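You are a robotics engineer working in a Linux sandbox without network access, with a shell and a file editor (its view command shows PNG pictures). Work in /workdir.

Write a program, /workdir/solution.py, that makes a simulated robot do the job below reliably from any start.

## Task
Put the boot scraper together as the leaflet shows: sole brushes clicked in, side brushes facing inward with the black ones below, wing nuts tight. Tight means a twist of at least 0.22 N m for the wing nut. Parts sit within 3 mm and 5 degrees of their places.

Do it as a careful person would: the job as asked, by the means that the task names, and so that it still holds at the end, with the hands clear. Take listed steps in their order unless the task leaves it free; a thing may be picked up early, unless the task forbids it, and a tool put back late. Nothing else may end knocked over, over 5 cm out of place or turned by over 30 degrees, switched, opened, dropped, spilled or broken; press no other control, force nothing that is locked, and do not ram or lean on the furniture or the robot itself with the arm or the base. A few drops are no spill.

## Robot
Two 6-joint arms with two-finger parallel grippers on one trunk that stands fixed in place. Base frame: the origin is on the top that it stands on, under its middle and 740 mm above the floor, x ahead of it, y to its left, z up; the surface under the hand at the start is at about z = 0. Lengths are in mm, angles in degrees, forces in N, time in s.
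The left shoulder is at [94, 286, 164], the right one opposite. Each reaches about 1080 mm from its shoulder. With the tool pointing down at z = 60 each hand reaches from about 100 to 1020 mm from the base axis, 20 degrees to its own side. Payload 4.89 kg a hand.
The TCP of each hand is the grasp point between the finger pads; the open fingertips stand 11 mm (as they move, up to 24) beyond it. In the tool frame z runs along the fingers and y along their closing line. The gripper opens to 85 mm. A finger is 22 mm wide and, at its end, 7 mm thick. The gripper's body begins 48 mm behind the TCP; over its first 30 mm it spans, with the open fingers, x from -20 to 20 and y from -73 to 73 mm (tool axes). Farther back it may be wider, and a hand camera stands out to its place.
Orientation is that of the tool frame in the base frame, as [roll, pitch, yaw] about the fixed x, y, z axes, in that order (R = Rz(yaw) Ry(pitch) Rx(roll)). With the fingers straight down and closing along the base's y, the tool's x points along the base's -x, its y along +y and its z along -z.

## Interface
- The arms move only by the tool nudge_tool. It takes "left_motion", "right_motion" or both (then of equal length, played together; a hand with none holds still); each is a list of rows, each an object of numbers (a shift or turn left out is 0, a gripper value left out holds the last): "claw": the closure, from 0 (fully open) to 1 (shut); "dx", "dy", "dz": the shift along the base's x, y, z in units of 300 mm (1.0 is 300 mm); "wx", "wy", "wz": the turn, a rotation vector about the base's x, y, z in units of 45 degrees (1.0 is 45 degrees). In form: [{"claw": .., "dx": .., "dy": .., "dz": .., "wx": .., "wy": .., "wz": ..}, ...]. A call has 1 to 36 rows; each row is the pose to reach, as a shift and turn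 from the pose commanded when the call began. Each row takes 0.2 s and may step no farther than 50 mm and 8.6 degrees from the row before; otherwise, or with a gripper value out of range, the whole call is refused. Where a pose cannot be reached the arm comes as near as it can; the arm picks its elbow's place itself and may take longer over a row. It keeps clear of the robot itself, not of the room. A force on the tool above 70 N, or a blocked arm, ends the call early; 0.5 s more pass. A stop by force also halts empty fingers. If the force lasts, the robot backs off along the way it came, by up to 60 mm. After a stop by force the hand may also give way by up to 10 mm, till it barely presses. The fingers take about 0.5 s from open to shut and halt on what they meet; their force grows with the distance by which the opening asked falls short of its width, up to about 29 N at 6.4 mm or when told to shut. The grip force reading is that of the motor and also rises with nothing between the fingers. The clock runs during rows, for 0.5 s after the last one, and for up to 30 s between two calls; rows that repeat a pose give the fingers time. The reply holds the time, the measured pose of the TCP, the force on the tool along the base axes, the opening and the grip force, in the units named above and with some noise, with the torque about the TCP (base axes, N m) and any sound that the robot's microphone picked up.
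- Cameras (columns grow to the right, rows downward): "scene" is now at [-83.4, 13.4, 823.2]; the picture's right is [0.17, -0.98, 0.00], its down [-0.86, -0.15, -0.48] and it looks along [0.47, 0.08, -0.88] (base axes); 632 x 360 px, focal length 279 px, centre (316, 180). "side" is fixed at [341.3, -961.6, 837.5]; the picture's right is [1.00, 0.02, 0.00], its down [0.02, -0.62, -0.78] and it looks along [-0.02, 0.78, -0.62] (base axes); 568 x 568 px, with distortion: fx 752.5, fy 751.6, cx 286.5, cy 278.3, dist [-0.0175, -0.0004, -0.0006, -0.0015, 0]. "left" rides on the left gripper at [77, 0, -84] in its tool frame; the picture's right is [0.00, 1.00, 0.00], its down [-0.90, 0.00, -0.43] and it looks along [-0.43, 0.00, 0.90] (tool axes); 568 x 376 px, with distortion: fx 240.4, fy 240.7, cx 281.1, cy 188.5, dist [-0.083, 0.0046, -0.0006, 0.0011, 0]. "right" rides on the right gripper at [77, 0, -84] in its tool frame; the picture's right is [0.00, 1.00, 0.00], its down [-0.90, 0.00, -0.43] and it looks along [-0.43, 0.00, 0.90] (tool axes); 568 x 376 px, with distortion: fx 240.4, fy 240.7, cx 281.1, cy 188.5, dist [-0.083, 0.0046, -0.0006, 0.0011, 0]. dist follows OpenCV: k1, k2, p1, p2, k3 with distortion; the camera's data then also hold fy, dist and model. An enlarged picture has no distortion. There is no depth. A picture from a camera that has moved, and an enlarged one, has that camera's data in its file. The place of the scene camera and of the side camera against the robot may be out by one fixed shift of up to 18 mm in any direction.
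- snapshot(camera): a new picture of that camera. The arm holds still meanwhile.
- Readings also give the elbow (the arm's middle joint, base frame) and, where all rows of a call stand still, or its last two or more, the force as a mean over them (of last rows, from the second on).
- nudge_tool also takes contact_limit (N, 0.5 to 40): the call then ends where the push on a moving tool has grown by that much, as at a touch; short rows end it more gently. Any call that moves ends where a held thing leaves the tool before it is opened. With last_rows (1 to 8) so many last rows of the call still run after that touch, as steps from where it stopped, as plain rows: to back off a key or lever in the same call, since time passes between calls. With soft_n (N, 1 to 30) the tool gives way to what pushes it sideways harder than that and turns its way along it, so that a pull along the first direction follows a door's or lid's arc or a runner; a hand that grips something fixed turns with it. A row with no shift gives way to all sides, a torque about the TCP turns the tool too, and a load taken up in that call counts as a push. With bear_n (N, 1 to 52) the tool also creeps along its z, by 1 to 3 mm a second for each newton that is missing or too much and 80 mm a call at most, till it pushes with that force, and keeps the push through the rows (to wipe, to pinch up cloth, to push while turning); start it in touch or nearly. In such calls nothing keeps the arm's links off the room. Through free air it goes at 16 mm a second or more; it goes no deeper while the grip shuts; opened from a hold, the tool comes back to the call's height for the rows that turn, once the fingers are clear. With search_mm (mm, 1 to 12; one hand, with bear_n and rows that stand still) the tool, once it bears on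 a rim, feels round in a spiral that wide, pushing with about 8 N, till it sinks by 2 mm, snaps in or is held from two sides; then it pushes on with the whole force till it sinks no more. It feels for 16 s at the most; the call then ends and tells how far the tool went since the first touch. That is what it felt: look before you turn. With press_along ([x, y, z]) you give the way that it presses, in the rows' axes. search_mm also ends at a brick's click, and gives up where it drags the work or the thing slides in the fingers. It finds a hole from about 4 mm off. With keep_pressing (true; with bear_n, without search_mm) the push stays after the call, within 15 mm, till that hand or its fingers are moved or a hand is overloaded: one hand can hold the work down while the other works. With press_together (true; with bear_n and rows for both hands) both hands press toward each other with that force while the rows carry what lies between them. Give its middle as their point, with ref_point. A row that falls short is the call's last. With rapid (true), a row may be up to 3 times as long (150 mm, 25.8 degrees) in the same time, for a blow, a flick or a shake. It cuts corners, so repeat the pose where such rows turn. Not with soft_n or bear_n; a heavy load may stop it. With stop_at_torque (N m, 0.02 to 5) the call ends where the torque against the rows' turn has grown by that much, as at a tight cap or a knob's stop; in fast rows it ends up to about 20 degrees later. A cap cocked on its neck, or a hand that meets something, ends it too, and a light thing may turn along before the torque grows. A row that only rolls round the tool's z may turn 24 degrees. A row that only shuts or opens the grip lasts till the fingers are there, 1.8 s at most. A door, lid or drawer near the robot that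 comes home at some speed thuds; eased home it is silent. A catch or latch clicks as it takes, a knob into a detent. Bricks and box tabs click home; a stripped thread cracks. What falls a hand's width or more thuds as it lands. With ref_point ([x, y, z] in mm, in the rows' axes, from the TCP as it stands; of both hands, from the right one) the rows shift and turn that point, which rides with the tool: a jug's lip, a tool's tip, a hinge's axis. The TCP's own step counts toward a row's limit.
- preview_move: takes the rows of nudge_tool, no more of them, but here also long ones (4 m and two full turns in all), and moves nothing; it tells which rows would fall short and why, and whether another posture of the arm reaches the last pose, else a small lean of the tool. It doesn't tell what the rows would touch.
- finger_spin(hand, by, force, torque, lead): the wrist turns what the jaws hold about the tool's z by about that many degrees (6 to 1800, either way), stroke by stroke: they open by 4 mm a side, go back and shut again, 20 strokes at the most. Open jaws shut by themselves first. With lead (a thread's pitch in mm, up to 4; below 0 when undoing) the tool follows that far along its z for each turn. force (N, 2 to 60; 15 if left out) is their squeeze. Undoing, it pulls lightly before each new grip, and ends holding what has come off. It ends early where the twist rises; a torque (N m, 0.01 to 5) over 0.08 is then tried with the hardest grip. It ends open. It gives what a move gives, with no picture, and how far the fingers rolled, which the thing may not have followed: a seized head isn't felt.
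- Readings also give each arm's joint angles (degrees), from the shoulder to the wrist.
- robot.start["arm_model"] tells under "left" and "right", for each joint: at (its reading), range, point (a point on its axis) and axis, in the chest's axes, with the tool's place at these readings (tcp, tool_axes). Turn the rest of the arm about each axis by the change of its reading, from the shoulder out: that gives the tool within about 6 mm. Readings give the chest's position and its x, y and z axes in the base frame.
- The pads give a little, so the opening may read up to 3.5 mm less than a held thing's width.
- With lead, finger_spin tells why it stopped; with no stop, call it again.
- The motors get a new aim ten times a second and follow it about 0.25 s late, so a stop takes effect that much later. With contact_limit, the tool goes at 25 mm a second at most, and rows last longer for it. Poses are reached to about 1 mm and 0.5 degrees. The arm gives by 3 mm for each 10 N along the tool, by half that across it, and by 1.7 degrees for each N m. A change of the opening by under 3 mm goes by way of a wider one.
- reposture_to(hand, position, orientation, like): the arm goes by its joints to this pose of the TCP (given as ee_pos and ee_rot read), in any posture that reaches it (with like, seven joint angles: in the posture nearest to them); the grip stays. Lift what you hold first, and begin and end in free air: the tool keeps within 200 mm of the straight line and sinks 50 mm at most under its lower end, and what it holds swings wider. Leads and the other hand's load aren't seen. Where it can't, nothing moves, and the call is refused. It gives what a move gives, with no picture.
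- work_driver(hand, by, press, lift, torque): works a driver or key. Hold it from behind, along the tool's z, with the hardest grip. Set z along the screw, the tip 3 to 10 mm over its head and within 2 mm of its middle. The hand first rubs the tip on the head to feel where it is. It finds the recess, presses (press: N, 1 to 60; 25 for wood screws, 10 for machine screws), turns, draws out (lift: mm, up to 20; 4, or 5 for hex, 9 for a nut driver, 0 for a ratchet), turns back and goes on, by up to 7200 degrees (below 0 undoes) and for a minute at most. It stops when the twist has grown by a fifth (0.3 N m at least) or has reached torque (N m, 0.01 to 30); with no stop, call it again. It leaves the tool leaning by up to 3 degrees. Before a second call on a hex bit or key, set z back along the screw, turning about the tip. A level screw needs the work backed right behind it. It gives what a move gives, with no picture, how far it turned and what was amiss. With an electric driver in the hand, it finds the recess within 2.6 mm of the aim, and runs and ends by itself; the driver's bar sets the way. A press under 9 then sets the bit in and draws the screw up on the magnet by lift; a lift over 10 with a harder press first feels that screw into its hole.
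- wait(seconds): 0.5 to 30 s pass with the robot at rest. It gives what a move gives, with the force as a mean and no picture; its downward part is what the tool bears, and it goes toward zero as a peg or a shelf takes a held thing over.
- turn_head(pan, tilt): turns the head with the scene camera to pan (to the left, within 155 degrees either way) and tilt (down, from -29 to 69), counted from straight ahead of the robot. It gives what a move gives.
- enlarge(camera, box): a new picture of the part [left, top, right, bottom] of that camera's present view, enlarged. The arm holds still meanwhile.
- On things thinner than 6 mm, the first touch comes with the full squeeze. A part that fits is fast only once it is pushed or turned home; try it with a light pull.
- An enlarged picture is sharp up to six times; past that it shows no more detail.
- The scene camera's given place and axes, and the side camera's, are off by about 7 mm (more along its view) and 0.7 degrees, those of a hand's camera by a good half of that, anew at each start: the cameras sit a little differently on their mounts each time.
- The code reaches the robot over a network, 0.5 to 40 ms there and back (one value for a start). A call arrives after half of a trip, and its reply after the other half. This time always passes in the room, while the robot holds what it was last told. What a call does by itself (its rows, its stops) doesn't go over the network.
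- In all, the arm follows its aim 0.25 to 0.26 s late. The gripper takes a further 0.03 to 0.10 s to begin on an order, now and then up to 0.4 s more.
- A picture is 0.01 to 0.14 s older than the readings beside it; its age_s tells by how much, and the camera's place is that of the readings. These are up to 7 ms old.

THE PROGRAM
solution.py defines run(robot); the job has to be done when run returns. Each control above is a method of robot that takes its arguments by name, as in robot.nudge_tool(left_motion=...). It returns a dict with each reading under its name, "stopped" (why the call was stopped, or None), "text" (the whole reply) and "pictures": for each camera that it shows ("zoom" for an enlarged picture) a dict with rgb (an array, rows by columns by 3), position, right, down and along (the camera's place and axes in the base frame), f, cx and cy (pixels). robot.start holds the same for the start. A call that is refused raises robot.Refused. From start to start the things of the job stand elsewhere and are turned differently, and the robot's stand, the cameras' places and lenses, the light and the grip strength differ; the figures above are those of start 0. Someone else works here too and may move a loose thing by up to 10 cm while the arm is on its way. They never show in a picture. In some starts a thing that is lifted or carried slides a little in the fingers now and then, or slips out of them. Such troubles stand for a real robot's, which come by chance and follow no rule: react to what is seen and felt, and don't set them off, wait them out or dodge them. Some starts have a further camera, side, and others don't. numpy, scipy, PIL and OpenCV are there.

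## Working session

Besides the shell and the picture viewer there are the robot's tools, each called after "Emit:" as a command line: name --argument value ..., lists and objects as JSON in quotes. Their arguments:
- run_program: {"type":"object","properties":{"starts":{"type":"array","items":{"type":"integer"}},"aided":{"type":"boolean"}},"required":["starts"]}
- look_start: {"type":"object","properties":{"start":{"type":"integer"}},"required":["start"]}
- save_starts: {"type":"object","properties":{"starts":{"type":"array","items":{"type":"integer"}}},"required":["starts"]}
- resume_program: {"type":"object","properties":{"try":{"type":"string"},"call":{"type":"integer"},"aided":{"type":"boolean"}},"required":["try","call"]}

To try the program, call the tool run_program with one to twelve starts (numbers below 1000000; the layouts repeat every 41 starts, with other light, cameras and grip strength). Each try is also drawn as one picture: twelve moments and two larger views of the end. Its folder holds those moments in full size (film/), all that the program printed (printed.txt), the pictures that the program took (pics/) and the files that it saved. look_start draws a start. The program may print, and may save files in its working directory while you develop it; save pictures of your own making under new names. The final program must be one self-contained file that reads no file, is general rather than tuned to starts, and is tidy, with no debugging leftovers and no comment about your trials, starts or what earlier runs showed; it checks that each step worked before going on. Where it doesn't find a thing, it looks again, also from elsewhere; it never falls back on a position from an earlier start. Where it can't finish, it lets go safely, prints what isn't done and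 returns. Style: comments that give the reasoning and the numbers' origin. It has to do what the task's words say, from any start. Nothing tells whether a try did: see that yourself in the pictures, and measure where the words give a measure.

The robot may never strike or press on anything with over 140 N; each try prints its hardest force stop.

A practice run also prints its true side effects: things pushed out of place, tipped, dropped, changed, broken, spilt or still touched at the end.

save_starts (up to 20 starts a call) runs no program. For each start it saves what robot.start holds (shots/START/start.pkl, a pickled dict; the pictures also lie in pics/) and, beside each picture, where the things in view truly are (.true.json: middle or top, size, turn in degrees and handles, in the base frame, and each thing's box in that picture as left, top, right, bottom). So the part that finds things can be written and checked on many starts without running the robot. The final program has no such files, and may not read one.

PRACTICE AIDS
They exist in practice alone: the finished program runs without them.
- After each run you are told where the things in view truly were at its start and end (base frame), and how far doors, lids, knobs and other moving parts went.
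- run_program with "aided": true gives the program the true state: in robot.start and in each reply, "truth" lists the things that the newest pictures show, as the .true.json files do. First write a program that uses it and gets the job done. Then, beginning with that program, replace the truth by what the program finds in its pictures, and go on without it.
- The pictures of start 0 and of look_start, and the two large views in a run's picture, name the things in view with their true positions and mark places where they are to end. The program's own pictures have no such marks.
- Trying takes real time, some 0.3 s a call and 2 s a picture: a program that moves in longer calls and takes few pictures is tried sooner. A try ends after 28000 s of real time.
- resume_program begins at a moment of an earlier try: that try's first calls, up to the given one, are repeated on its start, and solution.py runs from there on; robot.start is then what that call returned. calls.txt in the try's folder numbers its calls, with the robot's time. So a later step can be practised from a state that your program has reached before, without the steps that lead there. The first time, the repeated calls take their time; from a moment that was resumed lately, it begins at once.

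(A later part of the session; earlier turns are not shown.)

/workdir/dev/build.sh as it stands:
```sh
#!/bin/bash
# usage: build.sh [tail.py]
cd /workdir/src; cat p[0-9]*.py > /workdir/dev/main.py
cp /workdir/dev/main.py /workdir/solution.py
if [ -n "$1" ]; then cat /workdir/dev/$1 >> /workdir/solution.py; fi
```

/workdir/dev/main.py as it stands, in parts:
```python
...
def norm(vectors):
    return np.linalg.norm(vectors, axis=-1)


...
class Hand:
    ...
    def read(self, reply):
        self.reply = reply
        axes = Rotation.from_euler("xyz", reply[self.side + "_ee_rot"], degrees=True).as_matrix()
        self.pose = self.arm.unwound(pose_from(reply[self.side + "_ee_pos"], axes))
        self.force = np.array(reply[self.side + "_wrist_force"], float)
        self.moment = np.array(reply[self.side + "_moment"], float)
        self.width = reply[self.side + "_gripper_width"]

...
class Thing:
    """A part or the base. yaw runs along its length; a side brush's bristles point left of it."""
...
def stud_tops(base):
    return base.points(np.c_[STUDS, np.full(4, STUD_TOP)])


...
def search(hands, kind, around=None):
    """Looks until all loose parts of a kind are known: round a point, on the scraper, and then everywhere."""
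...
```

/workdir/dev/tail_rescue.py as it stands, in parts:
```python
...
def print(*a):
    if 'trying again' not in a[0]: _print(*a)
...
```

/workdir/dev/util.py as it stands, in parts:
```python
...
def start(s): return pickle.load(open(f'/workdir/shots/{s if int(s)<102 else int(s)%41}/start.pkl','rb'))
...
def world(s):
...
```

```bash
cd /workdir; ls runs | tail -40; ls runs/029* | head -40; cat dev/util.py; cat dev/tail_log.py; cat dev/tr.sh; cat dev/t11.py; cat dev/t38.py; cat dev/t32.py
```

```text
024_start53
024_start54
024_start57
025_start123
025_start124
025_start125
025_start126
025_start127
025_start128
025_start129
025_start130
025_start131
025_start132
025_start133
025_start134
026_start135
026_start136
026_start137
026_start138
026_start139
026_start140
026_start141
026_start142
026_start165
026_start167
026_start171
026_start172
027_start167
028_start167
029_start20
029_start21
029_start22
029_start23
029_start24
029_start25
029_start26
029_start27
029_start28
029_start29
030_start26
runs/029_start20:
all.txt
calls.txt
data.pkl
film
film.png
log.txt
pics
printed.txt
rounds.pkl
solution.py
states.pkl

runs/029_start21:
all.txt
calls.txt
data.pkl
film
film.png
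log.txt
pics
printed.txt
rounds.pkl
solution.py
states.pkl

runs/029_start22:
all.txt
calls.txt
data.pkl
film
film.png
log.txt
pics
printed.txt
rounds.pkl
solution.py
states.pkl

runs/029_start23:
import numpy as np, cv2, pickle, json, glob, os
from scipy.spatial.transform import Rotation as Rot
def project(pic,P):
    P=np.atleast_2d(P)-pic['position']
    z=P@pic['along']; x=P@pic['right']/z; y=P@pic['down']/z
    bad=z<=0
    if 'dist' in pic and pic['dist'] is not None:
        k1,k2,p1,p2,k3=pic['dist']; r2=x*x+y*y; g=1+k1*r2+k2*r2*r2; bad|=r2>3.5
        x,y=x*g+2*p1*x*y+p2*(r2+2*x*x), y*g+p1*(r2+2*y*y)+2*p2*x*y
    o=np.c_[pic['f']*x+pic['cx'],pic.get('fy',pic['f'])*y+pic['cy']]; o[bad]=-1e4
    return o
def rays(pic,uv):
    uv=np.atleast_2d(np.array(uv,float))
    K=np.array([[pic['f'],0,pic['cx']],[0,pic.get('fy',pic['f']),pic['cy']],[0,0,1]])
    n=cv2.undistortPointsIter(uv[:,None],K,np.array(pic.get('dist',np.zeros(5)),float),None,None,(3,40,1e-9))[:,0]
    return n[:,:1]*pic['right']+n[:,1:]*pic['down']+pic['along']
def onplane(pic,uv,z):
    d=rays(pic,uv); return pic['position']+d*((z-pic['position'][2])/d[:,2:])
def ortho(pic,x0,x1,y0,y1,res,z=0):
    xs=np.arange(x1,x0,-res); ys=np.arange(y1,y0,-res)
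    X,Y=np.meshgrid(xs,ys,indexing='ij')
    uv=project(pic,np.c_[X.ravel(),Y.ravel(),np.full(X.size,z)]).reshape(*X.shape,2).astype(np.float32)
    return cv2.remap(pic['rgb'],uv[...,0],uv[...,1],cv2.INTER_LINEAR)
def loadpic(path):
    d=json.load(open(path[:-4]+'.json'))
    d={k:(np.array(v,float) if isinstance(v,list) else v) for k,v in d.items()}
    d['rgb']=cv2.imread(path)[:,:,::-1].copy(); return d
def start(s): return pickle.load(open(f'/workdir/shots/{s if int(s)<102 else int(s)%41}/start.pkl','rb'))
def truth(s):
    T={}
    for f in glob.glob(f'/workdir/shots/{s}/pics/*.true.json'):
        for t in json.load(open(f))['things']: T[(t['name'],tuple(t['centre']))]=t
    return list(T.values())
def grid(ims,n,size=None):
    if size: ims=[cv2.resize(i,size,interpolation=cv2.INTER_AREA) for i in ims]
    ims=[np.dstack([i]*3) if i.ndim==2 else i for i in ims]
    while len(ims)%n: ims.append(np.zeros_like(ims[0]))
    return np.vstack([np.hstack(ims[i:i+n]) for i in range(0,len(ims),n)])
def save(name,im): cv2.imwrite('/workdir/v/'+name+'.png',im[:,:,::-1] if im.ndim==3 else im)
def unpack(d,cams):
    import main as M
    p=M.Picture.__new__(M.Picture)
    p.rgb=cv2.imdecode(d['img'],1); p.camera=cams[d['side']]
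    p.given_place,p.given_axes,p.focal,p.centre,p.distortion=d['place'],d['axes'],d['focal'],d['centre'],d['dist']
    p.hidden=np.unpackbits(d['hidden'])[:p.rgb.shape[0]*p.rgb.shape[1]].reshape(p.rgb.shape[:2])*255
    p.meta=d; return p
NAMES={'sole brush':'SOLE','scraper bar':'BAR','spacer sleeve':'SLEEVE','stiff side brush':'BLACK','soft side brush':'YELLOW','wing nut':'NUT','scraper base':'BASE'}
def thing_of(t):
    import main as M
    k=getattr(M,NAMES[t['name']])
    return M.Thing(k,np.array(t['centre'][:2],float),t['yaw']-(90 if k in (M.SOLE,M.BLACK,M.YELLOW) else 0),t['foot_top_z'][0])
def load(path):
    import main as M
    D=pickle.load(open(path,'rb')); cams={'left':M.Camera(),'right':M.Camera()}
    P=[unpack(d,cams) for d in D['pics']]
    for p in P:
        if p.meta['tag']=='first': M.learn_table_tint(p)
    things=[]
    for t in D['truth']:
        t=thing_of(t)
        if not any(o.kind is t.kind and np.linalg.norm(o.xy-t.xy)<10 for o in things): things.append(t)
    return P,things,cams
def world(s):
    import main as M
    d=pickle.load(open('/workdir/dev/rooms.pkl','rb'))[s]; room=M.Room(); room.corner,room.fixtures,room.clutter=d['corner'],d['fixtures'],d['clutter']
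    K={k.name:k for k in list(M.KIT)+[M.BASE]}; T=[M.Thing(K[n],xy,yaw) for n,xy,yaw in d['things']]
    room.base=[t for t in T if t.kind is M.BASE][0]; room.loose=[t for t in T if t.kind is not M.BASE]
    class R: pass
    R.start=start(s); R.start.setdefault('text','')
    L,Rr=M.Hand(R,'left',room),M.Hand(R,'right',room); L.other,Rr.other=Rr,L
    return room,(L,Rr)
def run_pics(run):
    import main as M
    K=kinds(); out=[]
    for d in pickle.load(open(f'/workdir/runs/{run}/data.pkl','rb')):
        cam=M.Camera(); cam.mount=d['mount']; cam.table_tint=d['tint']; p=unpack(d,{d['side']:cam})
        for key in('base','held','arg'):
            v=d.get(key); setattr(p,key,M.Thing(K[v[0]],v[1],v[2],v[3]) if isinstance(v,tuple) else v)
        p.tag,p.n,p.pose=d['tag'],d['n'],d['pose']; out.append(p)
    return out
def drawn(p,thing=None,outline=None,text=''):
    import main as M
    im=p.rgb.copy(); im[p.hidden>0]=im[p.hidden>0]*.7+[0,0,40]
    if thing is not None:
        for u in p.project(thing.points((outline or M.OUTLINES[thing.kind]).edges[:,:3])): cv2.circle(im,tuple(np.round(u).astype(int)),1,(255,0,0),-1)
    cv2.putText(im,'%d %s'%(p.n,text),(5,20),0,.7,(255,255,0),2); return im
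def replay_room(run,s):
    import main as M
    P=run_pics(run); room,H=world(s); L=[p for p in P if p.tag=='look_down'][:16]
    last={p.meta['side']:p.camera.mount for p in P}
    for p in L: p.camera.mount=last[p.meta['side']]
    views=[(L[i].arg,L[i:i+2]) for i in range(0,len(L),2)]
    room.base=[p for p in P if p.tag=='inspect'][0].base; room.loose=[]; room.clutter=[]
    plan=M.map_table(room,views)
    for v in views: M.note_parts(room,*v)
    room.clutter=M.clutter(plan,room.boxes())
    return room,H
def restore(run,i,s,name='states'):
    import main as M, itertools
    d=pickle.load(open(f'/workdir/runs/{run}/{name}.pkl','rb'))[i]
    K=kinds()
    room=M.Room(); room.corner,room.fixtures,room.clutter=d['corner'],d['fixtures'],d['clutter']
    T=lambda v:M.Thing(K[v[0]],*v[1:])
    room.base=T(d['base']); room.loose=[T(v) for v in d['loose']]; A=list(itertools.chain(*M.STEPS)); room.filled=[A[i] for i in d['filled']]; room.foreign=d.get('foreign',room.foreign)
    if not isinstance(room.foreign,dict): room.foreign=foreign_of(run,room)
    class R: pass
    R.start=start(s); R.start.setdefault('text','')
    L,Rr=M.Hand(R,'left',room),M.Hand(R,'right',room); L.other,Rr.other=Rr,L
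    for h,v in zip((L,Rr),d['hands']): h.pose,h.aim,h.shunned=v['pose'],v['aim'],v['shunned']
    return room,(L,Rr),d

def kinds():
    import main as M
    K={k.name:k for k in list(M.KIT)+[M.BASE]}; K.update({'L.'+k.name:k for k in M.LYING.values()}); K.update({'U.'+k.name:k for k in M.UPSIDE_DOWN.values()}); K['E.scraper bar']=M.BAR_ON_END; return K

_F={}
def foreign_of(run,room):
    import main as M
    if run not in _F:
        P=run_pics(run); L=[p for p in P if p.tag=='look_down'][:16]; last={p.meta['side']:p.camera.mount for p in P}
        for p in L: p.camera.mount=last[p.meta['side']]
        plan=M.Plan(L,(90,room.corner[1]-1400),room.corner-8,0,3.0)
        e=plan.seen&(M.box_distance(M.on_table(plan.xy),[thing_of(t).box() for p in L for t in p.meta['truth'] if t['name'] in NAMES])>25)
        _F[run]={k:plan.xy[e&(v>.7)] for k,v in M.surfaces(plan).items()}
    return _F[run]

def draw(room,name,extra=(),k=.8):
    import main as M
    im=np.full((int(900*k),int(1450*k),3),255,np.uint8)
    def px(q): return np.int32(np.c_[(620-q[:,1])*k,(800-q[:,0])*k])
    for b,c in [(p.box(),(230,230,120)) for p in extra]+[(b,(0,0,0)) for b in room.furniture()]+[(b,(0,150,0)) for b in room.scraper()]+[(b,(255,0,0)) for b in room.clutter]+[(p.box(),(0,0,255)) for p in room.loose]:
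        cv2.polylines(im,[px(M.box_corners(b)[[0,2,6,4]])],True,c,1)
    for y in(286,-286): cv2.circle(im,tuple(px(np.array([[0,y]]))[0]),int(64*k),(0,0,0))
    if name: save(name,im)
    return im

import pickle, time, traceback
np.set_printoptions(precision=1,suppress=True,linewidth=200)
OUT=open('log.txt','w',buffering=1); CALLS=open('all.txt','w',buffering=1)
NAMES={'sole brush':SOLE,'scraper bar':BAR,'spacer sleeve':SLEEVE,'stiff side brush':BLACK,'soft side brush':YELLOW,'wing nut':NUT,'scraper base':BASE}
G=dict(n=0,t=0,truth=[],pics=[],tag='',real=time.time())
_print=print
def print(*a):
    if 'trying again' not in a[0]: _print(*a)
def say(*a):
    s='%4d %5.0f '%(G['n'],G['t'])+' '.join(('%.2f'%x if isinstance(x,(float,np.floating)) else str(x)) for x in a); _print(s,file=OUT); _print(s,file=CALLS)
class Spy:
    def __init__(s,robot): s.r=robot; s.start=robot.start; s.Refused=robot.Refused
    def __getattr__(s,n):
        def f(**k):
            r=getattr(s.r,n)(**k); G['n']+=1; G['t']=r.get('time_s',G['t'])
            if n in('snapshot','enlarge'): G['truth']=r.get('truth',[])
            if n=='nudge_tool':
                side='left' if 'left_motion' in k else 'right'; rows=k[side+'_motion']
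                heard=[l for l in r['text'].splitlines() if l.startswith('heard')]
                _print('   %d %.1f %s r%d'%(G['n'],G['t'],side[0],len(rows)),{a:b for a,b in k.items() if 'motion' not in a} or '',r[side+'_ee_pos'],r[side+'_ee_rot'],'F',r[side+'_wrist_force'],'M',r[side+'_moment'],'w',r[side+'_gripper_width'],(r['stopped'] or '')[:110],heard or '',file=CALLS)
                if heard or (r['stopped'] and not re.search('torque grew|as much as was asked',r['stopped'])): say('   !',heard,r['stopped'])
                if 'search_mm' in k: say('   search:',[l for l in r['text'].splitlines() if not re.match('(left|right|time|chest|head)',l)])
            return r
        return f
import re
def true(kind,xy):
    c=[t for t in G['truth'] if NAMES.get(t['name']) is kind.standing]
    if not c: return None
    t=min(c,key=lambda t:norm(np.array(t['centre'])-xy))
    return np.array(t['centre'],float),t['yaw']-(90 if kind.standing in (SOLE,BLACK,YELLOW) else 0),t.get('tilt',0)
def off(thing,yaw):
    t=true(thing.kind,thing.points([0,0,thing.kind.height/2]))
    if t is None: return ''
    return 'true-est %s dz %.1f yaw %.1f tilt %s'%((t[0][:2]-thing.xy)@about_z(yaw)[:2,:2],t[0][2]-thing.z-(50 if thing.kind is BASE else thing.kind.height/2),0 if thing.kind is SLEEVE else wrap(t[1]-thing.yaw,180),t[2])
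def pack(p,hand,tag,**k):
    return dict(tag=tag,n=G['n'],side=hand.side,pose=hand.pose,width=hand.width,img=cv2.imencode('.jpg',p.rgb,[cv2.IMWRITE_JPEG_QUALITY,97,cv2.IMWRITE_JPEG_SAMPLING_FACTOR,cv2.IMWRITE_JPEG_SAMPLING_FACTOR_444])[1],hidden=np.packbits(p.hidden),
      place=p.given_place,axes=p.given_axes,focal=p.focal,centre=p.centre,dist=p.distortion,mount=hand.camera.mount,tint=hand.camera.table_tint,truth=G['truth'],**k)
def nm(k): return ('E.' if k is BAR_ON_END else 'U.' if k in UPSIDE_DOWN.values() else 'L.' if k.tipped_from else '')+k.name
def flat(t): return None if t is None else (nm(t.kind),t.xy,t.yaw,t.z)
def brief(p): return '%s%s (%.0f %.0f z%.0f y%.0f) %.2f'%('*'*p.astray,nm(p.kind)[:8],*p.xy,p.z,p.yaw,p.score)
def _pic(name):
    old=getattr(Hand,name)
    def new(self,*a):
        p=old(self,*a); G['pics'].append(pack(p,self,G['tag'],how=name,base=flat(self.room.base),held=flat(self.grip and self.grip.part(self.pose)),arg=G.get('arg'),filled=len(self.room.filled))); return p
    setattr(Hand,name,new)
_pic('zoom'); _pic('snapshot')
def hook(name,before=None,after=None):
    old=globals()[name]
    def new(*a,**k):
        tag=G['tag']; G['tag']=name
        if before: before(*a,**k)
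        try: r=old(*a,**k)
        except Trouble as e:
            if not getattr(e,'said',0): say('TROUBLE in',name,':',e); e.said=1
            raise
        finally: G['tag']=tag
        if after: after(r,*a,**k)
        return r
    globals()[name]=new
hook('calibrate',after=lambda r,h:say('calibrate',r,h[0].room.base.xy,h[0].room.base.yaw,h[0].room.base.z,off(h[0].room.base,0)))
hook('survey',after=lambda r,h:say('survey',h[0].room.corner,len(h[0].room.clutter),[(p.kind.name[:4],*np.round(p.xy).astype(int).tolist(),round(float(p.score),2)) for p in h[0].room.loose if p.score<SURE_MATCH[p.kind]],len(h[0].room.loose)))
hook('look_down',before=lambda h,xy:G.update(arg=xy))
hook('search',before=lambda h,k,n=None:say('search',k.name,n),after=lambda r,h,k,n=None:say('  known',[brief(p) for p in h[0].room.loose if p.kind.standing is k]))
hook('locate_base',before=lambda h,o:G.update(b=h.room.base),after=lambda r,h,o:say('  base',h.room.base.xy-G['b'].xy,h.room.base.yaw-G['b'].yaw,off(h.room.base,0)))
hook('inspect',before=lambda h,p,**k:G.update(arg=flat(p)),after=lambda r,h,p,**k:say('  inspect',r.xy-p.xy,r.yaw-p.yaw,off(r,h.pose[5])))
hook('seen_in_hand',after=lambda r,h:say('  in hand',np.array2string(r,precision=2),'w',h.width,off(h.grip.part(h.pose),h.pose[5])))
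hook('pick_up',before=lambda g,p:say('PICK',g.hand.side,brief(p),'local',g.local,'open',g.opening,'cost',g.cost))
hook('put_down',after=lambda r,h,p=None:say('PUT',brief(h.room.loose[-1])))
hook('pull_base',before=lambda h:say('PULL',h[0].room.base.xy),after=lambda r,h:say('  pulled',h[0].room.base.xy))
G['states']=[]
def state(H):
    r=H[0].room
    return dict(n=G['n'],corner=r.corner,fixtures=r.fixtures,clutter=list(r.clutter),base=flat(r.base),loose=[flat(p)+(p.score,p.astray) for p in r.loose],foreign=r.foreign,filled=[[i for i,q in enumerate(itertools.chain(*STEPS)) if q==p][0] for p in r.filled],
        hands=[dict(pose=h.pose,aim=h.aim,shunned=list(h.shunned),grip=h.grip and (h.grip.kind.name,h.grip.local,h.grip.opening,h.grip.width)) for h in H])
class Enough(Exception): pass
def count(*a):
    G['troubles']=G.get('troubles',0)+1
    if a: G['states'].append(state(a[0]))
    if G['troubles']>LIMIT: raise Enough()
hook('line_up'); hook('recover',before=count); hook('advance',before=lambda *a: G['t']>MAXT and (G.update(troubles=99),count()))
hook('slide_in',after=lambda r,h,home:say('  slide',r,h.pose[2]-home[2],'calls',G['n']-G['n0'],'xy',(h.pose-home)[:2]@about_z(home[5])[:2,:2]),before=lambda *a:G.update(n0=G['n']))
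hook('thread_on',after=lambda r,h:say('  thread',r,h.pose[2],'calls',G['n']-G['n0']),before=lambda *a:G.update(n0=G['n']))
LIMIT=12; MAXT=1900
hook('click_in',after=lambda r,h:say('  click',r,h.grip.part(h.pose).z-13))
hook('start_nut',after=lambda r,h:say('  start nut',r,h.grip.part(h.pose).z))
hook('tighten',after=lambda r,h,f:say('  tight',(f[2]-h.pose[2])/.625,h.moment[2]))
hook('look_closely',before=lambda h,p:(G.update(arg=flat(p)),say('CLOSE',brief(p))),after=None)
hook('look_at_end',before=lambda h,p:(G.update(arg=flat(p)),say('END?',brief(p))),after=lambda r,h,p:say('  on end',brief(r),r.xy-p.xy,off(r,r.yaw),true(r.kind,np.r_[r.xy,65])))
hook('press_home',after=lambda r,h,p:r and say('PRESSED',brief(p)))
hook('look_round',before=lambda h,k,xy,reach:G.update(arg=np.r_[xy,reach,list(KIT).index(k)],rounds=G.get('rounds',[])+[state(h)]),after=lambda r,h,k,xy,reach:say('  round',xy,reach,[brief(p)+' '+off(p,p.yaw) for p in r[:2]]))
hook('shove',after=lambda r,h,p:say('SHOVE',r,brief(p)))
hook('press_on',after=lambda r,h,p:say('  press',r,p.kind.name,p.xy))
hook('fit',after=lambda r,h,p,y:say('FITTED',p.kind.name,p.xy))
_run=run
def run(robot):
    try: _run(Spy(robot))
    except Enough: say('ENOUGH'); _print('dev limit')
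    except BaseException:
        say(traceback.format_exc()); raise
    finally:
        say('END cpu',time.process_time(),'real',time.time()-G['real'],'pics',len(G['pics'])); pickle.dump(G['pics'],open('data.pkl','wb')); pickle.dump(G['states'],open('states.pkl','wb')); pickle.dump(G.get('rounds',[]),open('rounds.pkl','wb'))
#!/bin/bash
# tr.sh RUN [from] [to]: the log without routine lines
awk -v a=${2:-0} -v b=${3:-99999} '$1>=a && $1<=b' /workdir/runs/$1/log.txt | grep -v -E "  base \[|  in hand|  inspect|  click True|  slide True|  thread True|  start nut True|  tight|heard: snap|calibrate|local .* cost .*xx" | sed -E 's/ +/ /g; s/ local .*open/ o/; s/TROUBLE in/T/; s/true-est/t-e/; s/A force.*//' | awk '!/PICK/ || /\*/ || 1' | cut -c1-${W:-150}
from util import *
import main as M,time,sys
np.set_printoptions(precision=0,suppress=True,linewidth=170)
for s in map(int,sys.argv[1:]) if sys.argv[1:] else range(20):
    room,H=world(s); t0=time.time(); out=[]
    if M.out_of_reach(H,room.base,4):
        for d in (20,32,45,70,100):
            ok=[st for st in M.STUDS if not M.out_of_reach(H,M.replace(room.base,xy=room.base.points([*(d*st/M.norm(st)),0])[:2]),8)]
            if ok: break
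        out.append('DRAG %d %s'%(d,ok)); st=ok[0]; room.base=M.replace(room.base,xy=room.base.points([*(d*st/M.norm(st)),0])[:2])
        out.append('way:%s'%[p.kind.name for p in room.loose if M.box_distance(p.spine()*[1,1,0],room.scraper()).min()<p.kind.width/2+6])
        room.loose=[p for p in room.loose if M.box_distance(p.spine()*[1,1,0],room.scraper()).min()>=p.kind.width/2+6]
    for step in M.STEPS:
        k=step[0].kind
        for n in range(12):
            parts=[p for p in room.loose if p.kind is k]; places=[p for p in step if p not in room.filled]
            if not parts or not places: break
            w=M.best_fitting(H,parts,places)
            if w:
                if w[0].cost>30: out.append('(%s %.0f)'%(k.name,w[0].cost))
                room.filled.append(w[2]); room.loose=[p for p in room.loose if p is not w[1]]; continue
            G=sorted([(g,p) for p in parts for h in H for g in M.clear_grips(h,p,False)[:1]],key=lambda a:a[0].cost)
            if not G: out.append('[%s %s NO GRIP]'%(k.name,[p.xy for p in parts])); break
            g,p=G[0]; room.loose=[q for q in room.loose if q is not p]
            w=M.best_spot(M.replace(g,local=g.level),places); spot=w and w[1]
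            out.append('[%s %s %s%.0f %s->%s]'%(k.name.split()[0],p.xy,g.hand.side[0],g.cost,g.local[3:],spot and spot.xy))
            if spot: room.loose.append(spot)
    print(s,'%.0fs'%(time.time()-t0),' '.join(out),flush=True)
from util import *; import main as M, sys, time
np.set_printoptions(precision=1,suppress=True,linewidth=200)
def nm(k): return ('E.' if k is M.BAR_ON_END else 'U.' if k in M.UPSIDE_DOWN.values() else 'L.' if k.tipped_from else '')+k.name
def brief(p): return '%s%s (%.0f %.0f z%.0f y%.0f) %.2f'%('*'*p.astray,nm(p.kind)[:8],*p.xy,p.z,p.yaw,p.score)
def rounds(run,s,lo=0,hi=1e9,show=False):
    R=pickle.load(open(f'/workdir/runs/{run}/rounds.pkl','rb')); P=[p for p in run_pics(run) if p.tag=='look_round']
    for i,d in enumerate(R):
        if not lo<=d['n']<=hi: continue
        end=R[i+1]['n'] if i+1<len(R) else 1e9
        L=[p for p in P if d['n']<p.n<=end]
        if not L: continue
        room,H,_=restore(run,i,s,'rounds'); a=L[0].arg; kind=list(M.KIT)[int(a[3])]
        on=M.box_distance(M.on_table(a[:2]),room.scraper())<a[2]; t0=time.process_time()
        F=M.find_astray(room,kind,L,a[:2],a[2],range(0,103 if on else 43,6))
        T={tuple(t['centre']):t for p in L for t in p.meta['truth'] if getattr(M,NAMES.get(t['name'],'UP')) is kind and M.norm(np.array(t['centre'][:2])-a[:2])<a[2]+10}
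        print(d['n'],a[:3],[brief(f) for f in F],'| T',[(np.round(t['centre']).astype(int).tolist(),t.get('tilt',0)) for t in T.values()],'%.1fs'%(time.process_time()-t0))
if __name__=='__main__':
    rounds(sys.argv[1],int(sys.argv[1].split('start')[1]),int(sys.argv[2]),int(sys.argv[3]))
from util import *; import main as M, sys
P=run_pics(sys.argv[1]); a,b=int(sys.argv[2]),int(sys.argv[3])
L=[p for p in P if a<=p.n<=b][:8]
print([(p.n,p.tag) for p in L])
save('a',grid([drawn(p) for p in L],int(sys.argv[4]) if len(sys.argv)>4 else 2,(568,376)))
```

```bash
cd /workdir; W=200 dev/tr.sh 029_start26; grep calibrate runs/029_start26/log.txt; cat runs/030_start26/printed.txt | head -60; ls dev; cat runs/030_start26/solution.py | head -50
```

```text
 182 194 ! [] stopped in row 7 (left hand): the arm was blocked (upper arm on something outside); the commanded pose is now the measured one
 182 194 T look_down : the left arm was held up on its way
 184 200 END cpu 35.01 real 381.07 pics 119
  57    61 calibrate False [265.6 573.6] 167.74 0.16 
  89    95 calibrate False [265.6 573.7] 167.91 0.42 
 144   151 calibrate False [265.6 573.6] 167.76 0.22 
 175   185 calibrate False [265.6 573.7] 167.77 0.14 
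194.2 [426.4, 674.2, 321.6] [-179.4, -13.3, -19.9] [-59.7, -13.5, 0.0, 107.2, 96.7, 77.1, 100.7] [14.2, 329.5, 579.8] None
195.8 [226.6, 675.7, 322.4] [-179.4, -13.6, -19.9] [-94.6, -32.2, 0.0, 115.9, 78.5, 77.4, 64.9] [85.1, 194.9, 525.2] None
196.7 [216.8, 675.0, 322.1] [-179.6, -13.3, -19.9] [-96.5, -32.7, 0.0, 116.0, 77.6, 77.9, 63.0] [92.0, 193.1, 519.2] None
197.6 [206.4, 674.2, 322.1] [-179.6, -13.3, -19.9] [-98.9, -33.5, 0.0, 116.2, 76.6, 78.1, 60.6] [103.3, 190.7, 518.3] None
198.6 [196.6, 674.8, 321.9] [-179.6, -13.3, -19.9] [-101.0, -33.8, 0.0, 116.2, 75.8, 78.4, 58.5] [110.1, 186.3, 517.1] None
199.5 [186.9, 674.8, 321.9] [-179.6, -13.3, -19.9] [-103.2, -34.3, 0.0, 116.3, 75.0, 78.6, 56.3] [122.0, 187.8, 515.5] None
200.5 [176.7, 674.8, 322.8] [-179.6, -13.3, -19.9] [-105.5, -34.6, 0.0, 116.2, 74.1, 78.9, 53.9] [132.4, 186.0, 515.7] None
201.4 [166.6, 674.4, 321.8] [-179.6, -13.3, -19.9] [-107.8, -35.1, 0.0, 116.4, 73.4, 79.2, 51.5] [141.2, 189.1, 509.9] None
202.3 [156.0, 674.6, 321.7] [-179.6, -13.3, -19.9] [-110.2, -35.3, 0.0, 116.3, 72.7, 79.6, 49.2] [151.5, 192.5, 510.1] None
203.3 [146.8, 674.5, 321.7] [-179.6, -13.3, -19.9] [-112.2, -35.5, 0.0, 116.4, 72.1, 79.9, 47.2] [159.3, 191.8, 510.4] None
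204.4 [139.9, 673.7, 322.3] [-179.6, -13.3, -19.9] [-113.8, -35.7, 0.0, 116.3, 71.6, 80.2, 45.6] [164.6, 198.2, 507.7] stopped in row 2 (left hand): the arm was blocked (upper arm on something outside); the commanded pose is now the measured one
time_s: 204.4
left_ee_pos: [139.9, 673.7, 322.3]
left_ee_rot: [-179.6, -13.3, -19.9]
left_wrist_force: [0.5, 0.5, -0.4]
left_moment: [0.04, -0.01, 0.0]
left_gripper_width: 85.1
left_gripper_force: 0.1
left_joint angles: [-113.8, -35.7, 0.0, 116.3, 71.6, 80.2, 45.6]
left_elbow: [164.6, 198.2, 507.7]
right_ee_pos: [311.5, -321.8, 619.6]
right_ee_rot: [-179.4, -0.1, 179.8]
right_wrist_force: [0.3, 0.0, -0.7]
right_moment: [0.03, -0.01, -0.02]
right_gripper_width: 85.3
right_gripper_force: 0.0
right_joint angles: [-7.7, -17.1, 0.0, 59.0, 41.8, 90.6, -7.4]
right_elbow: [-61.7, -397.7, 571.3]
left joints allow a turn about the tool's z of: [220.0, -130.0]
the left upper arm leant on something, up to 45 N
chest position: [0.1, -0.3, 163.9]
chest axes: [[1.0, 0.0, 0.0001], [0.0, 1.0, 0.0005], [-0.0001, -0.0005, 1.0]]
head pan, tilt: [43.3, 58.4]
hardest press of base, trunk or arm so far: 32 N
stops so far: 1
stopped in row 2 (left hand): the arm was blocked (upper arm on something outside); the commanded pose is now the measured one
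base0.py
base1.py
build.sh
cal.pkl
cal0.pkl
cal1.py
cal2.pkl
cal2.py
cal3.py
cal6.pkl
drop_hooks.py
e1.py
e10.py
e11.py
e12.py
e13.py
e14.py
e15.py
e2.py
e3.py
e4.py
e5.py
e6.py
e7.py
e8.py
e9.py
ed.py
kin.py
lint.py
main.py
main_old.py
mk_rooms.py
o1.txt
o2.txt
right_hooks.py
rooms.pkl
solution_026.py
spy.py
stats.py
stats2.py
sweep.py
t1.py
t10.py
t11.py
t11b.py
t12.py
t13.py
t14.py
t15.py
t16.py
t17.py
t18.py
t19.py
t2.py
t20.py
t21.py
t22.py
t23.py
t24.py
t25.py
t26.py
t27.py
t28.py
t29.py
t3.py
t30.py
t31.py
t32.py
t33.py
t34.py
t35.py
t36.py
t37.py
t38.py
t39.py
t4.py
t40.py
t41.py
t42.py
t43.py
t44.py
t45.py
t46.py
t5.py
t50.py
t51.py
t52.py
t53.py
t6.py
t7.py
t8.py
t9.py
tail_collect.py
tail_drop.py
tail_log.py
tail_prev.py
tail_rescue.py
tail_right.py
tr.sh
util.py
import numpy as np
def run(robot):
    def show(r): print(r['time_s'],r['left_ee_pos'],r['left_ee_rot'],r['left_joint angles'],r['left_elbow'],r['stopped'])
    show(robot.start)
    show(robot.nudge_tool(left_motion=[dict(dx=-40*k/300) for k in range(1,6)]))
    for i in range(12):
        r=robot.nudge_tool(left_motion=[dict(dx=-s/300) for s in (5,10)]); show(r)
        if r['stopped']: break
    print(r['text'])
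    robot.turn_head(pan=75,tilt=60)
    robot.snapshot(camera='scene'); robot.snapshot(camera='left')
```

View /workdir/runs/029_start26/film.png

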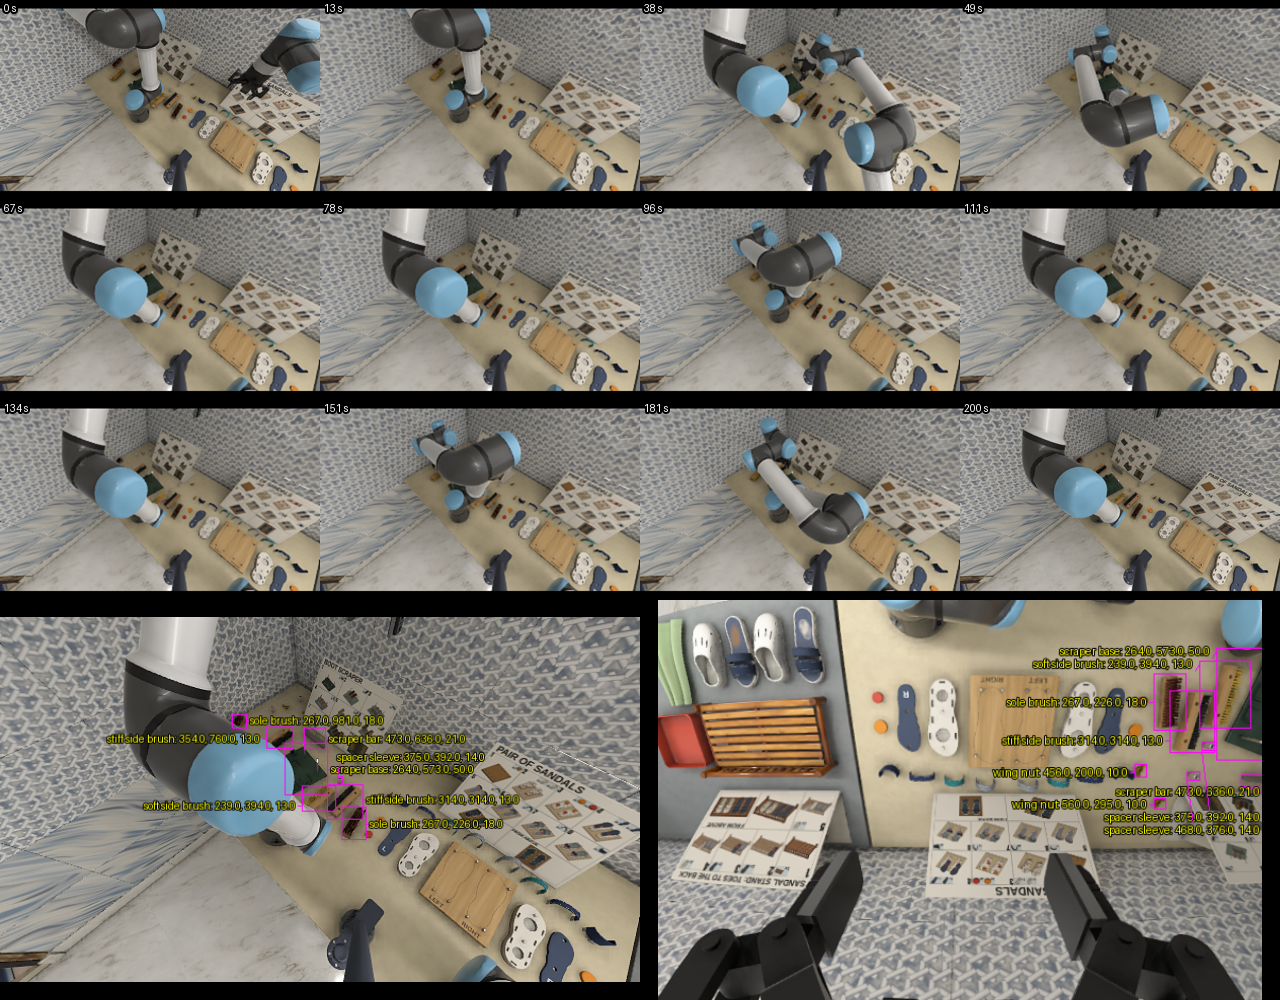

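```bash
cd /workdir/dev; ./build.sh; cat mk_rooms.py; cat > t54.py <<'E'
from util import *; import main as M, re
np.set_printoptions(precision=0,suppress=True,linewidth=200)
for s in range(30):
    if s<20:
        room,H=world(s); b=room.base; c=room.corner
    else:
        L=open(f'/workdir/runs/029_start{s}/log.txt').read()
        m=re.search(r'calibrate \w+ \[\s*([-\d.]+)\s+([-\d.]+)\s*\] ([-\d.]+)',L); b=M.Thing(M.BASE,np.array([float(m[1]),float(m[2])]),float(m[3]))
        m=re.search(r'survey \[\s*([-\d.]+)\s+([-\d.]+)\s*\]',L); c=m and (m[1],m[2])
    t=M.stud_tops(b)[:,:2]-[60,420]; i=M.norm(t).argmin()
    print(s,c,b.xy,round(b.yaw),'nearest stud %.0f dir %.0f'%(M.norm(t[i]),np.degrees(np.arctan2(t[i,1],t[i,0]))))
E
python3 t54.py; ls ../shots; grep -n "left_joint\|right_joint" -r ../shots/*/ -l | head -3
```

```text
from util import *
import main as M
cal=pickle.load(open('cal.pkl','rb')); R={}
for s in range(20):
    T=[]
    if s in cal:
        P,T,c=load(f'../data/look{s}.pkl'); c['left'].mount=cal[s][:6]; c['right'].mount=cal[s][6:]
        S=[p for p in P if p.meta['tag'].startswith('survey')]
    else:
        S=[]
        for q in (s,s+41,s+82):
            st=start(q)
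            for side in ('left','right'):
                p=M.Picture(st['pictures'][side],M.Camera()); M.learn_table_tint(p); p.hidden[225:,:230]=1; p.hidden[225:,340:]=1; p.hidden[340:]=1; S.append(p)
            for t in truth(q):
                if t['name'] in NAMES:
                    t=thing_of(t)
                    if not any(o.kind is t.kind and np.linalg.norm(o.xy-t.xy)<10 for o in T): T.append(t)
    room=M.Room(); room.corner=M.table_corner(S); far,left=room.corner
    plan=M.Plan(S,(90,left-1250),room.corner-8,0,3.0); room.fixtures=M.easels(plan)
    room.base=[t for t in T if t.kind is M.BASE][0]; room.loose=[t for t in T if t.kind is not M.BASE]
    room.clutter=M.clutter(plan,room.boxes()) if s in cal else []
    print(s,room.corner,len(T),np.round(np.array(room.fixtures)[::2,[0,1,5]].ravel()),room.base.xy,room.base.yaw)
    R[s]=dict(corner=room.corner,fixtures=room.fixtures,clutter=room.clutter,things=[(t.kind.name,t.xy,t.yaw) for t in T])
pickle.dump(R,open('rooms.pkl','wb'))
0 [688. 584.] [263. 124.] -90 nearest stud 262 dir -50
1 [736. 736.] [279. 276.] -95 nearest stud 198 dir -14
2 [736. 536.] [316.  83.] -89 nearest stud 327 dir -48
3 [736. 836.] [309. 378.] -88 nearest stud 217 dir 14
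4 [740. 736.] [325. 280.] -90 nearest stud 234 dir -11
5 [736. 736.] [354. 284.] -90 nearest stud 262 dir -9
6 [736. 536.] [297.  68.] -90 nearest stud 327 dir -52
7 [736. 536.] [242.  85.] -15 nearest stud 270 dir -67
8 [728. 536.] [304.  86.] 7 nearest stud 315 dir -63
9 [688. 584.] [260. 125.] -89 nearest stud 259 dir -51
10 [740. 532.] [317.  87.] -89 nearest stud 325 dir -47
11 [688. 584.] [275. 130.] -90 nearest stud 265 dir -47
12 [736. 736.] [302. 278.] -91 nearest stud 214 dir -13
13 [736. 532.] [287.  76.] -94 nearest stud 317 dir -51
14 [736. 536.] [250.  89.] -1 nearest stud 281 dir -70
15 [692. 588.] [261. 136.] -94 nearest stud 254 dir -47
16 [736. 636.] [299. 174.] 172 nearest stud 248 dir -53
17 [736. 536.] [303.  83.] -88 nearest stud 318 dir -50
18 [736. 836.] [285. 388.] -96 nearest stud 211 dir 18
19 [744. 536.] [304.  70.] -87 nearest stud 328 dir -52
20 ('736.', '936.') [285. 484.] 272 nearest stud 197 dir -9
21 ('736.', '636.') [288. 180.] 277 nearest stud 235 dir -40
22 ('736.', '536.') [310.  68.] 271 nearest stud 334 dir -50
23 ('736.', '636.') [329. 185.] 269 nearest stud 273 dir -31
24 ('736.', '536.') [251.  99.] 4 nearest stud 278 dir -71
25 ('736.', '936.') [286. 470.] 358 nearest stud 131 dir 8
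26 None [266. 574.] 168 nearest stud 148 dir 48
27 ('736.', '836.') [277. 383.] 265 nearest stud 200 dir 18
28 ('736.', '536.') [319.  74.] 267 nearest stud 339 dir -47
29 ('736.', '536.') [260.  79.] 270 nearest stud 296 dir -56
0
1
10
100
101
11
12
13
14
15
16
17
18
19
2
3
4
41
42
43
44
45
46
47
48
49
5
50
51
52
53
54
55
56
57
58
59
6
60
7
8
82
83
84
85
86
87
88
89
9
90
91
92
93
94
95
96
97
98
99
../shots/0/start.pkl
../shots/1/start.pkl
../shots/10/start.pkl
```

```bash
cd /workdir/dev; W=220 ./tr.sh 029_start25 | head -30; cat > t55.py <<'E'
from util import *; import main as M, re
np.set_printoptions(precision=0,suppress=True,linewidth=200)
for s in list(range(20))+[41,42,43,82,83]:
    st=start(s); print(s,st['left_ee_pos'],st['left_ee_rot'],st['left_joint angles'][:2],st['right_ee_pos'],st['right_joint angles'][:2],np.add(st['arm_model']['left']['point'][0],st['chest position']))
E
python3 t55.py; for s in 20 25 26 27; do head -3 ../runs/029_start$s/calls.txt | cut -c1-200; grep -m1 " l r" ../runs/029_start$s/all.txt; done; ls ../runs/029_start26/pics | head
```

```text
 67 62 survey [736. 936.] 15 [] 15
 67 62 PULL [286.3 470. ]
 67 62 PICK left scraper (460 399 z0 y75) 1.00 o 30 cost 35.27
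 81 119 PUT scraper (495 631 z0 y90) 1.00
 81 119 pulled [286.3 470. ]
 81 119 PULL [286.3 470. ]
 81 119 PICK right yellow s (212 308 z0 y7) 0.94 o 60 cost 45
 95 165 T put_down : there is no room to put the yellow side brush down
 102 188 PUT *yellow s (470 431 z0 y270) 1.00
 102 188 CLOSE *yellow s (470 431 z0 y270) 1.00
 112 209 round [470. 431.] 45 ['*yellow s (480 431 z0 y276) 0.95 ']
 112 209 PULL [286.3 470. ]
 112 209 PICK left yellow s (480 431 z0 y276) 0.95 o 69 cost 44.04
 128 256 PUT *yellow s (620 806 z0 y90) 1.00
 128 256 pulled [286.3 470. ]
 128 256 CLOSE *yellow s (620 806 z0 y90) 1.00
 136 270 round [620. 806.] 45 ['*yellow s (617 806 z0 y90) 0.92 ']
 136 270 PULL [286.3 470. ]
 157 315 pulled [378.2 430.2]
 157 315 PICK left sole bru (146 817 z0 y80) 0.99 o 52 cost 0
 180 357 FITTED sole brush (-31, 21)
 180 357 PICK left sole bru (194 127 z0 y1) 0.94 o 52 cost 0
 204 401 FITTED sole brush (31, 21)
 204 401 PICK left scraper (495 631 z0 y90) 1.00 o 30 cost 0
 258 485 FITTED scraper bar (0, -81)
 258 485 PICK left sleeve (399 653 z0 y0) 1.00 o 36 cost 0
 285 530 FITTED sleeve (np.float64(95.0), np.float64(-35.0))
 285 530 PICK left sleeve (259 811 z0 y0) 1.00 o 36 cost 0
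 311 576 FITTED sleeve (np.float64(95.0), np.float64(65.0))
 311 576 PICK right sleeve (430 99 z0 y0) 1.00 o 36 cost 0
0 [418.4, 373.5, 297.6] [180.0, 0.0, 180.0] [-14.4, -21.5] [557.8, -60.9, 333.7] [23.2, 14.6] [ 60. 420. 164.]
1 [496.3, 558.8, 331.6] [-180.0, 0.0, -180.0] [-34.7, -7.3] [466.5, 88.4, 344.2] [39.5, 20.0] [ 60. 420. 164.]
2 [430.8, 359.2, 349.7] [-180.0, 0.1, -180.0] [-11.6, -19.3] [557.9, -61.0, 328.6] [23.2, 14.6] [ 60. 420. 164.]
3 [145.4, 662.2, 308.1] [-180.0, 0.0, 180.0] [-102.0, -39.2] [473.6, 31.6, 284.0] [34.9, 14.8] [ 60. 420. 164.]
4 [492.6, 625.0, 370.7] [-180.0, 0.0, 180.0] [-41.6, -4.3] [387.6, 23.6, 359.7] [39.5, 5.8] [ 60. 420. 164.]
5 [268.2, 658.8, 327.4] [180.0, 0.0, 180.0] [-73.9, -28.6] [383.0, 64.9, 287.9] [43.0, 10.6] [ 60. 420. 164.]
6 [407.0, 386.3, 319.5] [180.0, 0.0, 180.0] [-17.1, -23.6] [387.3, -25.9, 374.0] [35.1, 0.5] [ 60. 420. 164.]
7 [452.9, 330.9, 359.6] [180.0, 0.0, -180.0] [-6.7, -15.2] [550.3, -109.5, 319.8] [19.0, 9.9] [ 60. 420. 164.]
8 [576.7, 367.2, 350.9] [-180.0, 0.0, -180.0] [-9.1, 1.3] [544.3, -136.0, 286.8] [16.6, 7.7] [ 60. 420. 164.]
9 [461.2, 454.5, 283.3] [-180.0, 0.1, -179.9] [-24.4, -14.9] [387.8, 20.9, 344.9] [39.2, 5.5] [ 60. 420. 164.]
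10 [324.6, 346.5, 298.4] [-180.0, -0.1, 180.0] [-13.6, -36.1] [474.4, 12.2, 295.0] [33.3, 12.8] [ 60. 420. 164.]
11 [375.2, 417.2, 280.3] [-180.0, 0.0, 180.0] [-24.6, -29.1] [474.4, -18.5, 384.8] [30.7, 9.7] [ 60. 420. 164.]
12 [352.2, 481.4, 308.2] [179.9, 0.0, 180.0] [-38.5, -31.9] [388.5, 11.2, 376.7] [38.4, 4.6] [ 60. 420. 164.]
13 [335.8, 335.3, 361.6] [180.0, 0.0, 180.0] [-10.6, -32.4] [468.6, -76.1, 362.5] [25.5, 3.4] [ 60. 420. 164.]
14 [634.3, 340.0, 302.7] [-180.0, 0.0, 180.0] [-5.4, 10.0] [611.1, -218.8, 287.2] [6.8, 11.2] [ 60. 420. 164.]
15 [526.8, 432.0, 347.0] [-180.0, 0.0, -180.0] [-18.2, -6.0] [470.3, -64.0, 383.4] [26.6, 4.9] [ 60. 420. 164.]
16 [378.0, 525.8, 384.5] [-180.0, 0.0, 180.0] [-41.9, -24.6] [384.4, 53.9, 376.8] [42.1, 9.2] [ 60. 420. 164.]
17 [312.6, 357.5, 349.2] [-180.0, 0.0, 180.0] [-17.1, -37.5] [557.0, -68.1, 370.9] [22.6, 14.1] [ 60. 420. 164.]
18 [156.7, 670.7, 315.0] [180.0, 0.0, 180.0] [-98.8, -36.9] [384.3, 56.2, 336.4] [42.3, 9.3] [ 60. 420. 164.]
19 [419.7, 372.3, 303.2] [180.0, 0.0, 180.0] [-14.1, -21.3] [557.4, -67.1, 354.0] [22.7, 14.1] [ 60. 420. 164.]
41 [525.1, 375.4, 291.4] [180.0, 0.0, 180.0] [-11.2, -5.5] [388.0, -15.7, 364.8] [36.0, 1.6] [ 60. 420. 164.]
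42 [375.3, 489.0, 307.5] [-180.0, 0.0, 180.0] [-36.9, -27.8] [466.6, 86.5, 347.6] [39.3, 19.9] [ 60. 420. 164.]
43 [427.3, 363.7, 375.0] [-180.0, 0.0, 180.0] [-12.4, -19.5] [553.9, -89.6, 310.6] [20.7, 11.9] [ 60. 420. 164.]
82 [435.7, 353.2, 357.9] [-180.0, 0.1, 180.0] [-10.5, -18.3] [546.4, -127.2, 325.7] [17.4, 8.1] [ 60. 420. 164.]
83 [446.0, 559.4, 311.9] [180.0, 0.0, 180.0] [-38.9, -14.1] [467.1, 84.7, 336.5] [39.2, 19.6] [ 60. 420. 164.]
1 3.2 s nudge_tool
2 4.9 s nudge_tool
3 5.0 s snapshot
   2 4.9 l r6  [574.8, 771.0, 320.3] [-179.8, -13.1, 180.0] F [0.3, 0.6, 0.9] M [0.06, -0.03, -0.01] w 85.6  
1 3.4 s nudge_tool
2 4.9 s nudge_tool
3 4.9 s snapshot
   2 4.9 l r5  [574.9, 753.9, 320.8] [-179.9, -13.1, 179.9] F [-0.5, 0.3, -0.3] M [-0.03, 0.05, -0.03] w 85.3  
1 3.1 s nudge_tool
2 5.7 s nudge_tool
3 5.8 s snapshot
   2 5.7 l r9  [574.9, 866.1, 321.6] [179.9, -13.0, -179.7] F [0.3, -0.8, 0.8] M [0.02, -0.03, 0.0] w 85.1  
1 3.4 s nudge_tool
2 5.1 s nudge_tool
3 5.1 s snapshot
   2 5.1 l r6  [576.0, 657.0, 320.6] [-179.8, -13.2, 180.0] F [0.4, 0.5, -0.4] M [0.03, 0.01, -0.02] w 85.3  
000_left.json
000_left.png
000_right.json
000_right.png
000_scene.json
000_scene.png
000_side.json
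000_side.png
004_left.json
004_left.png
```

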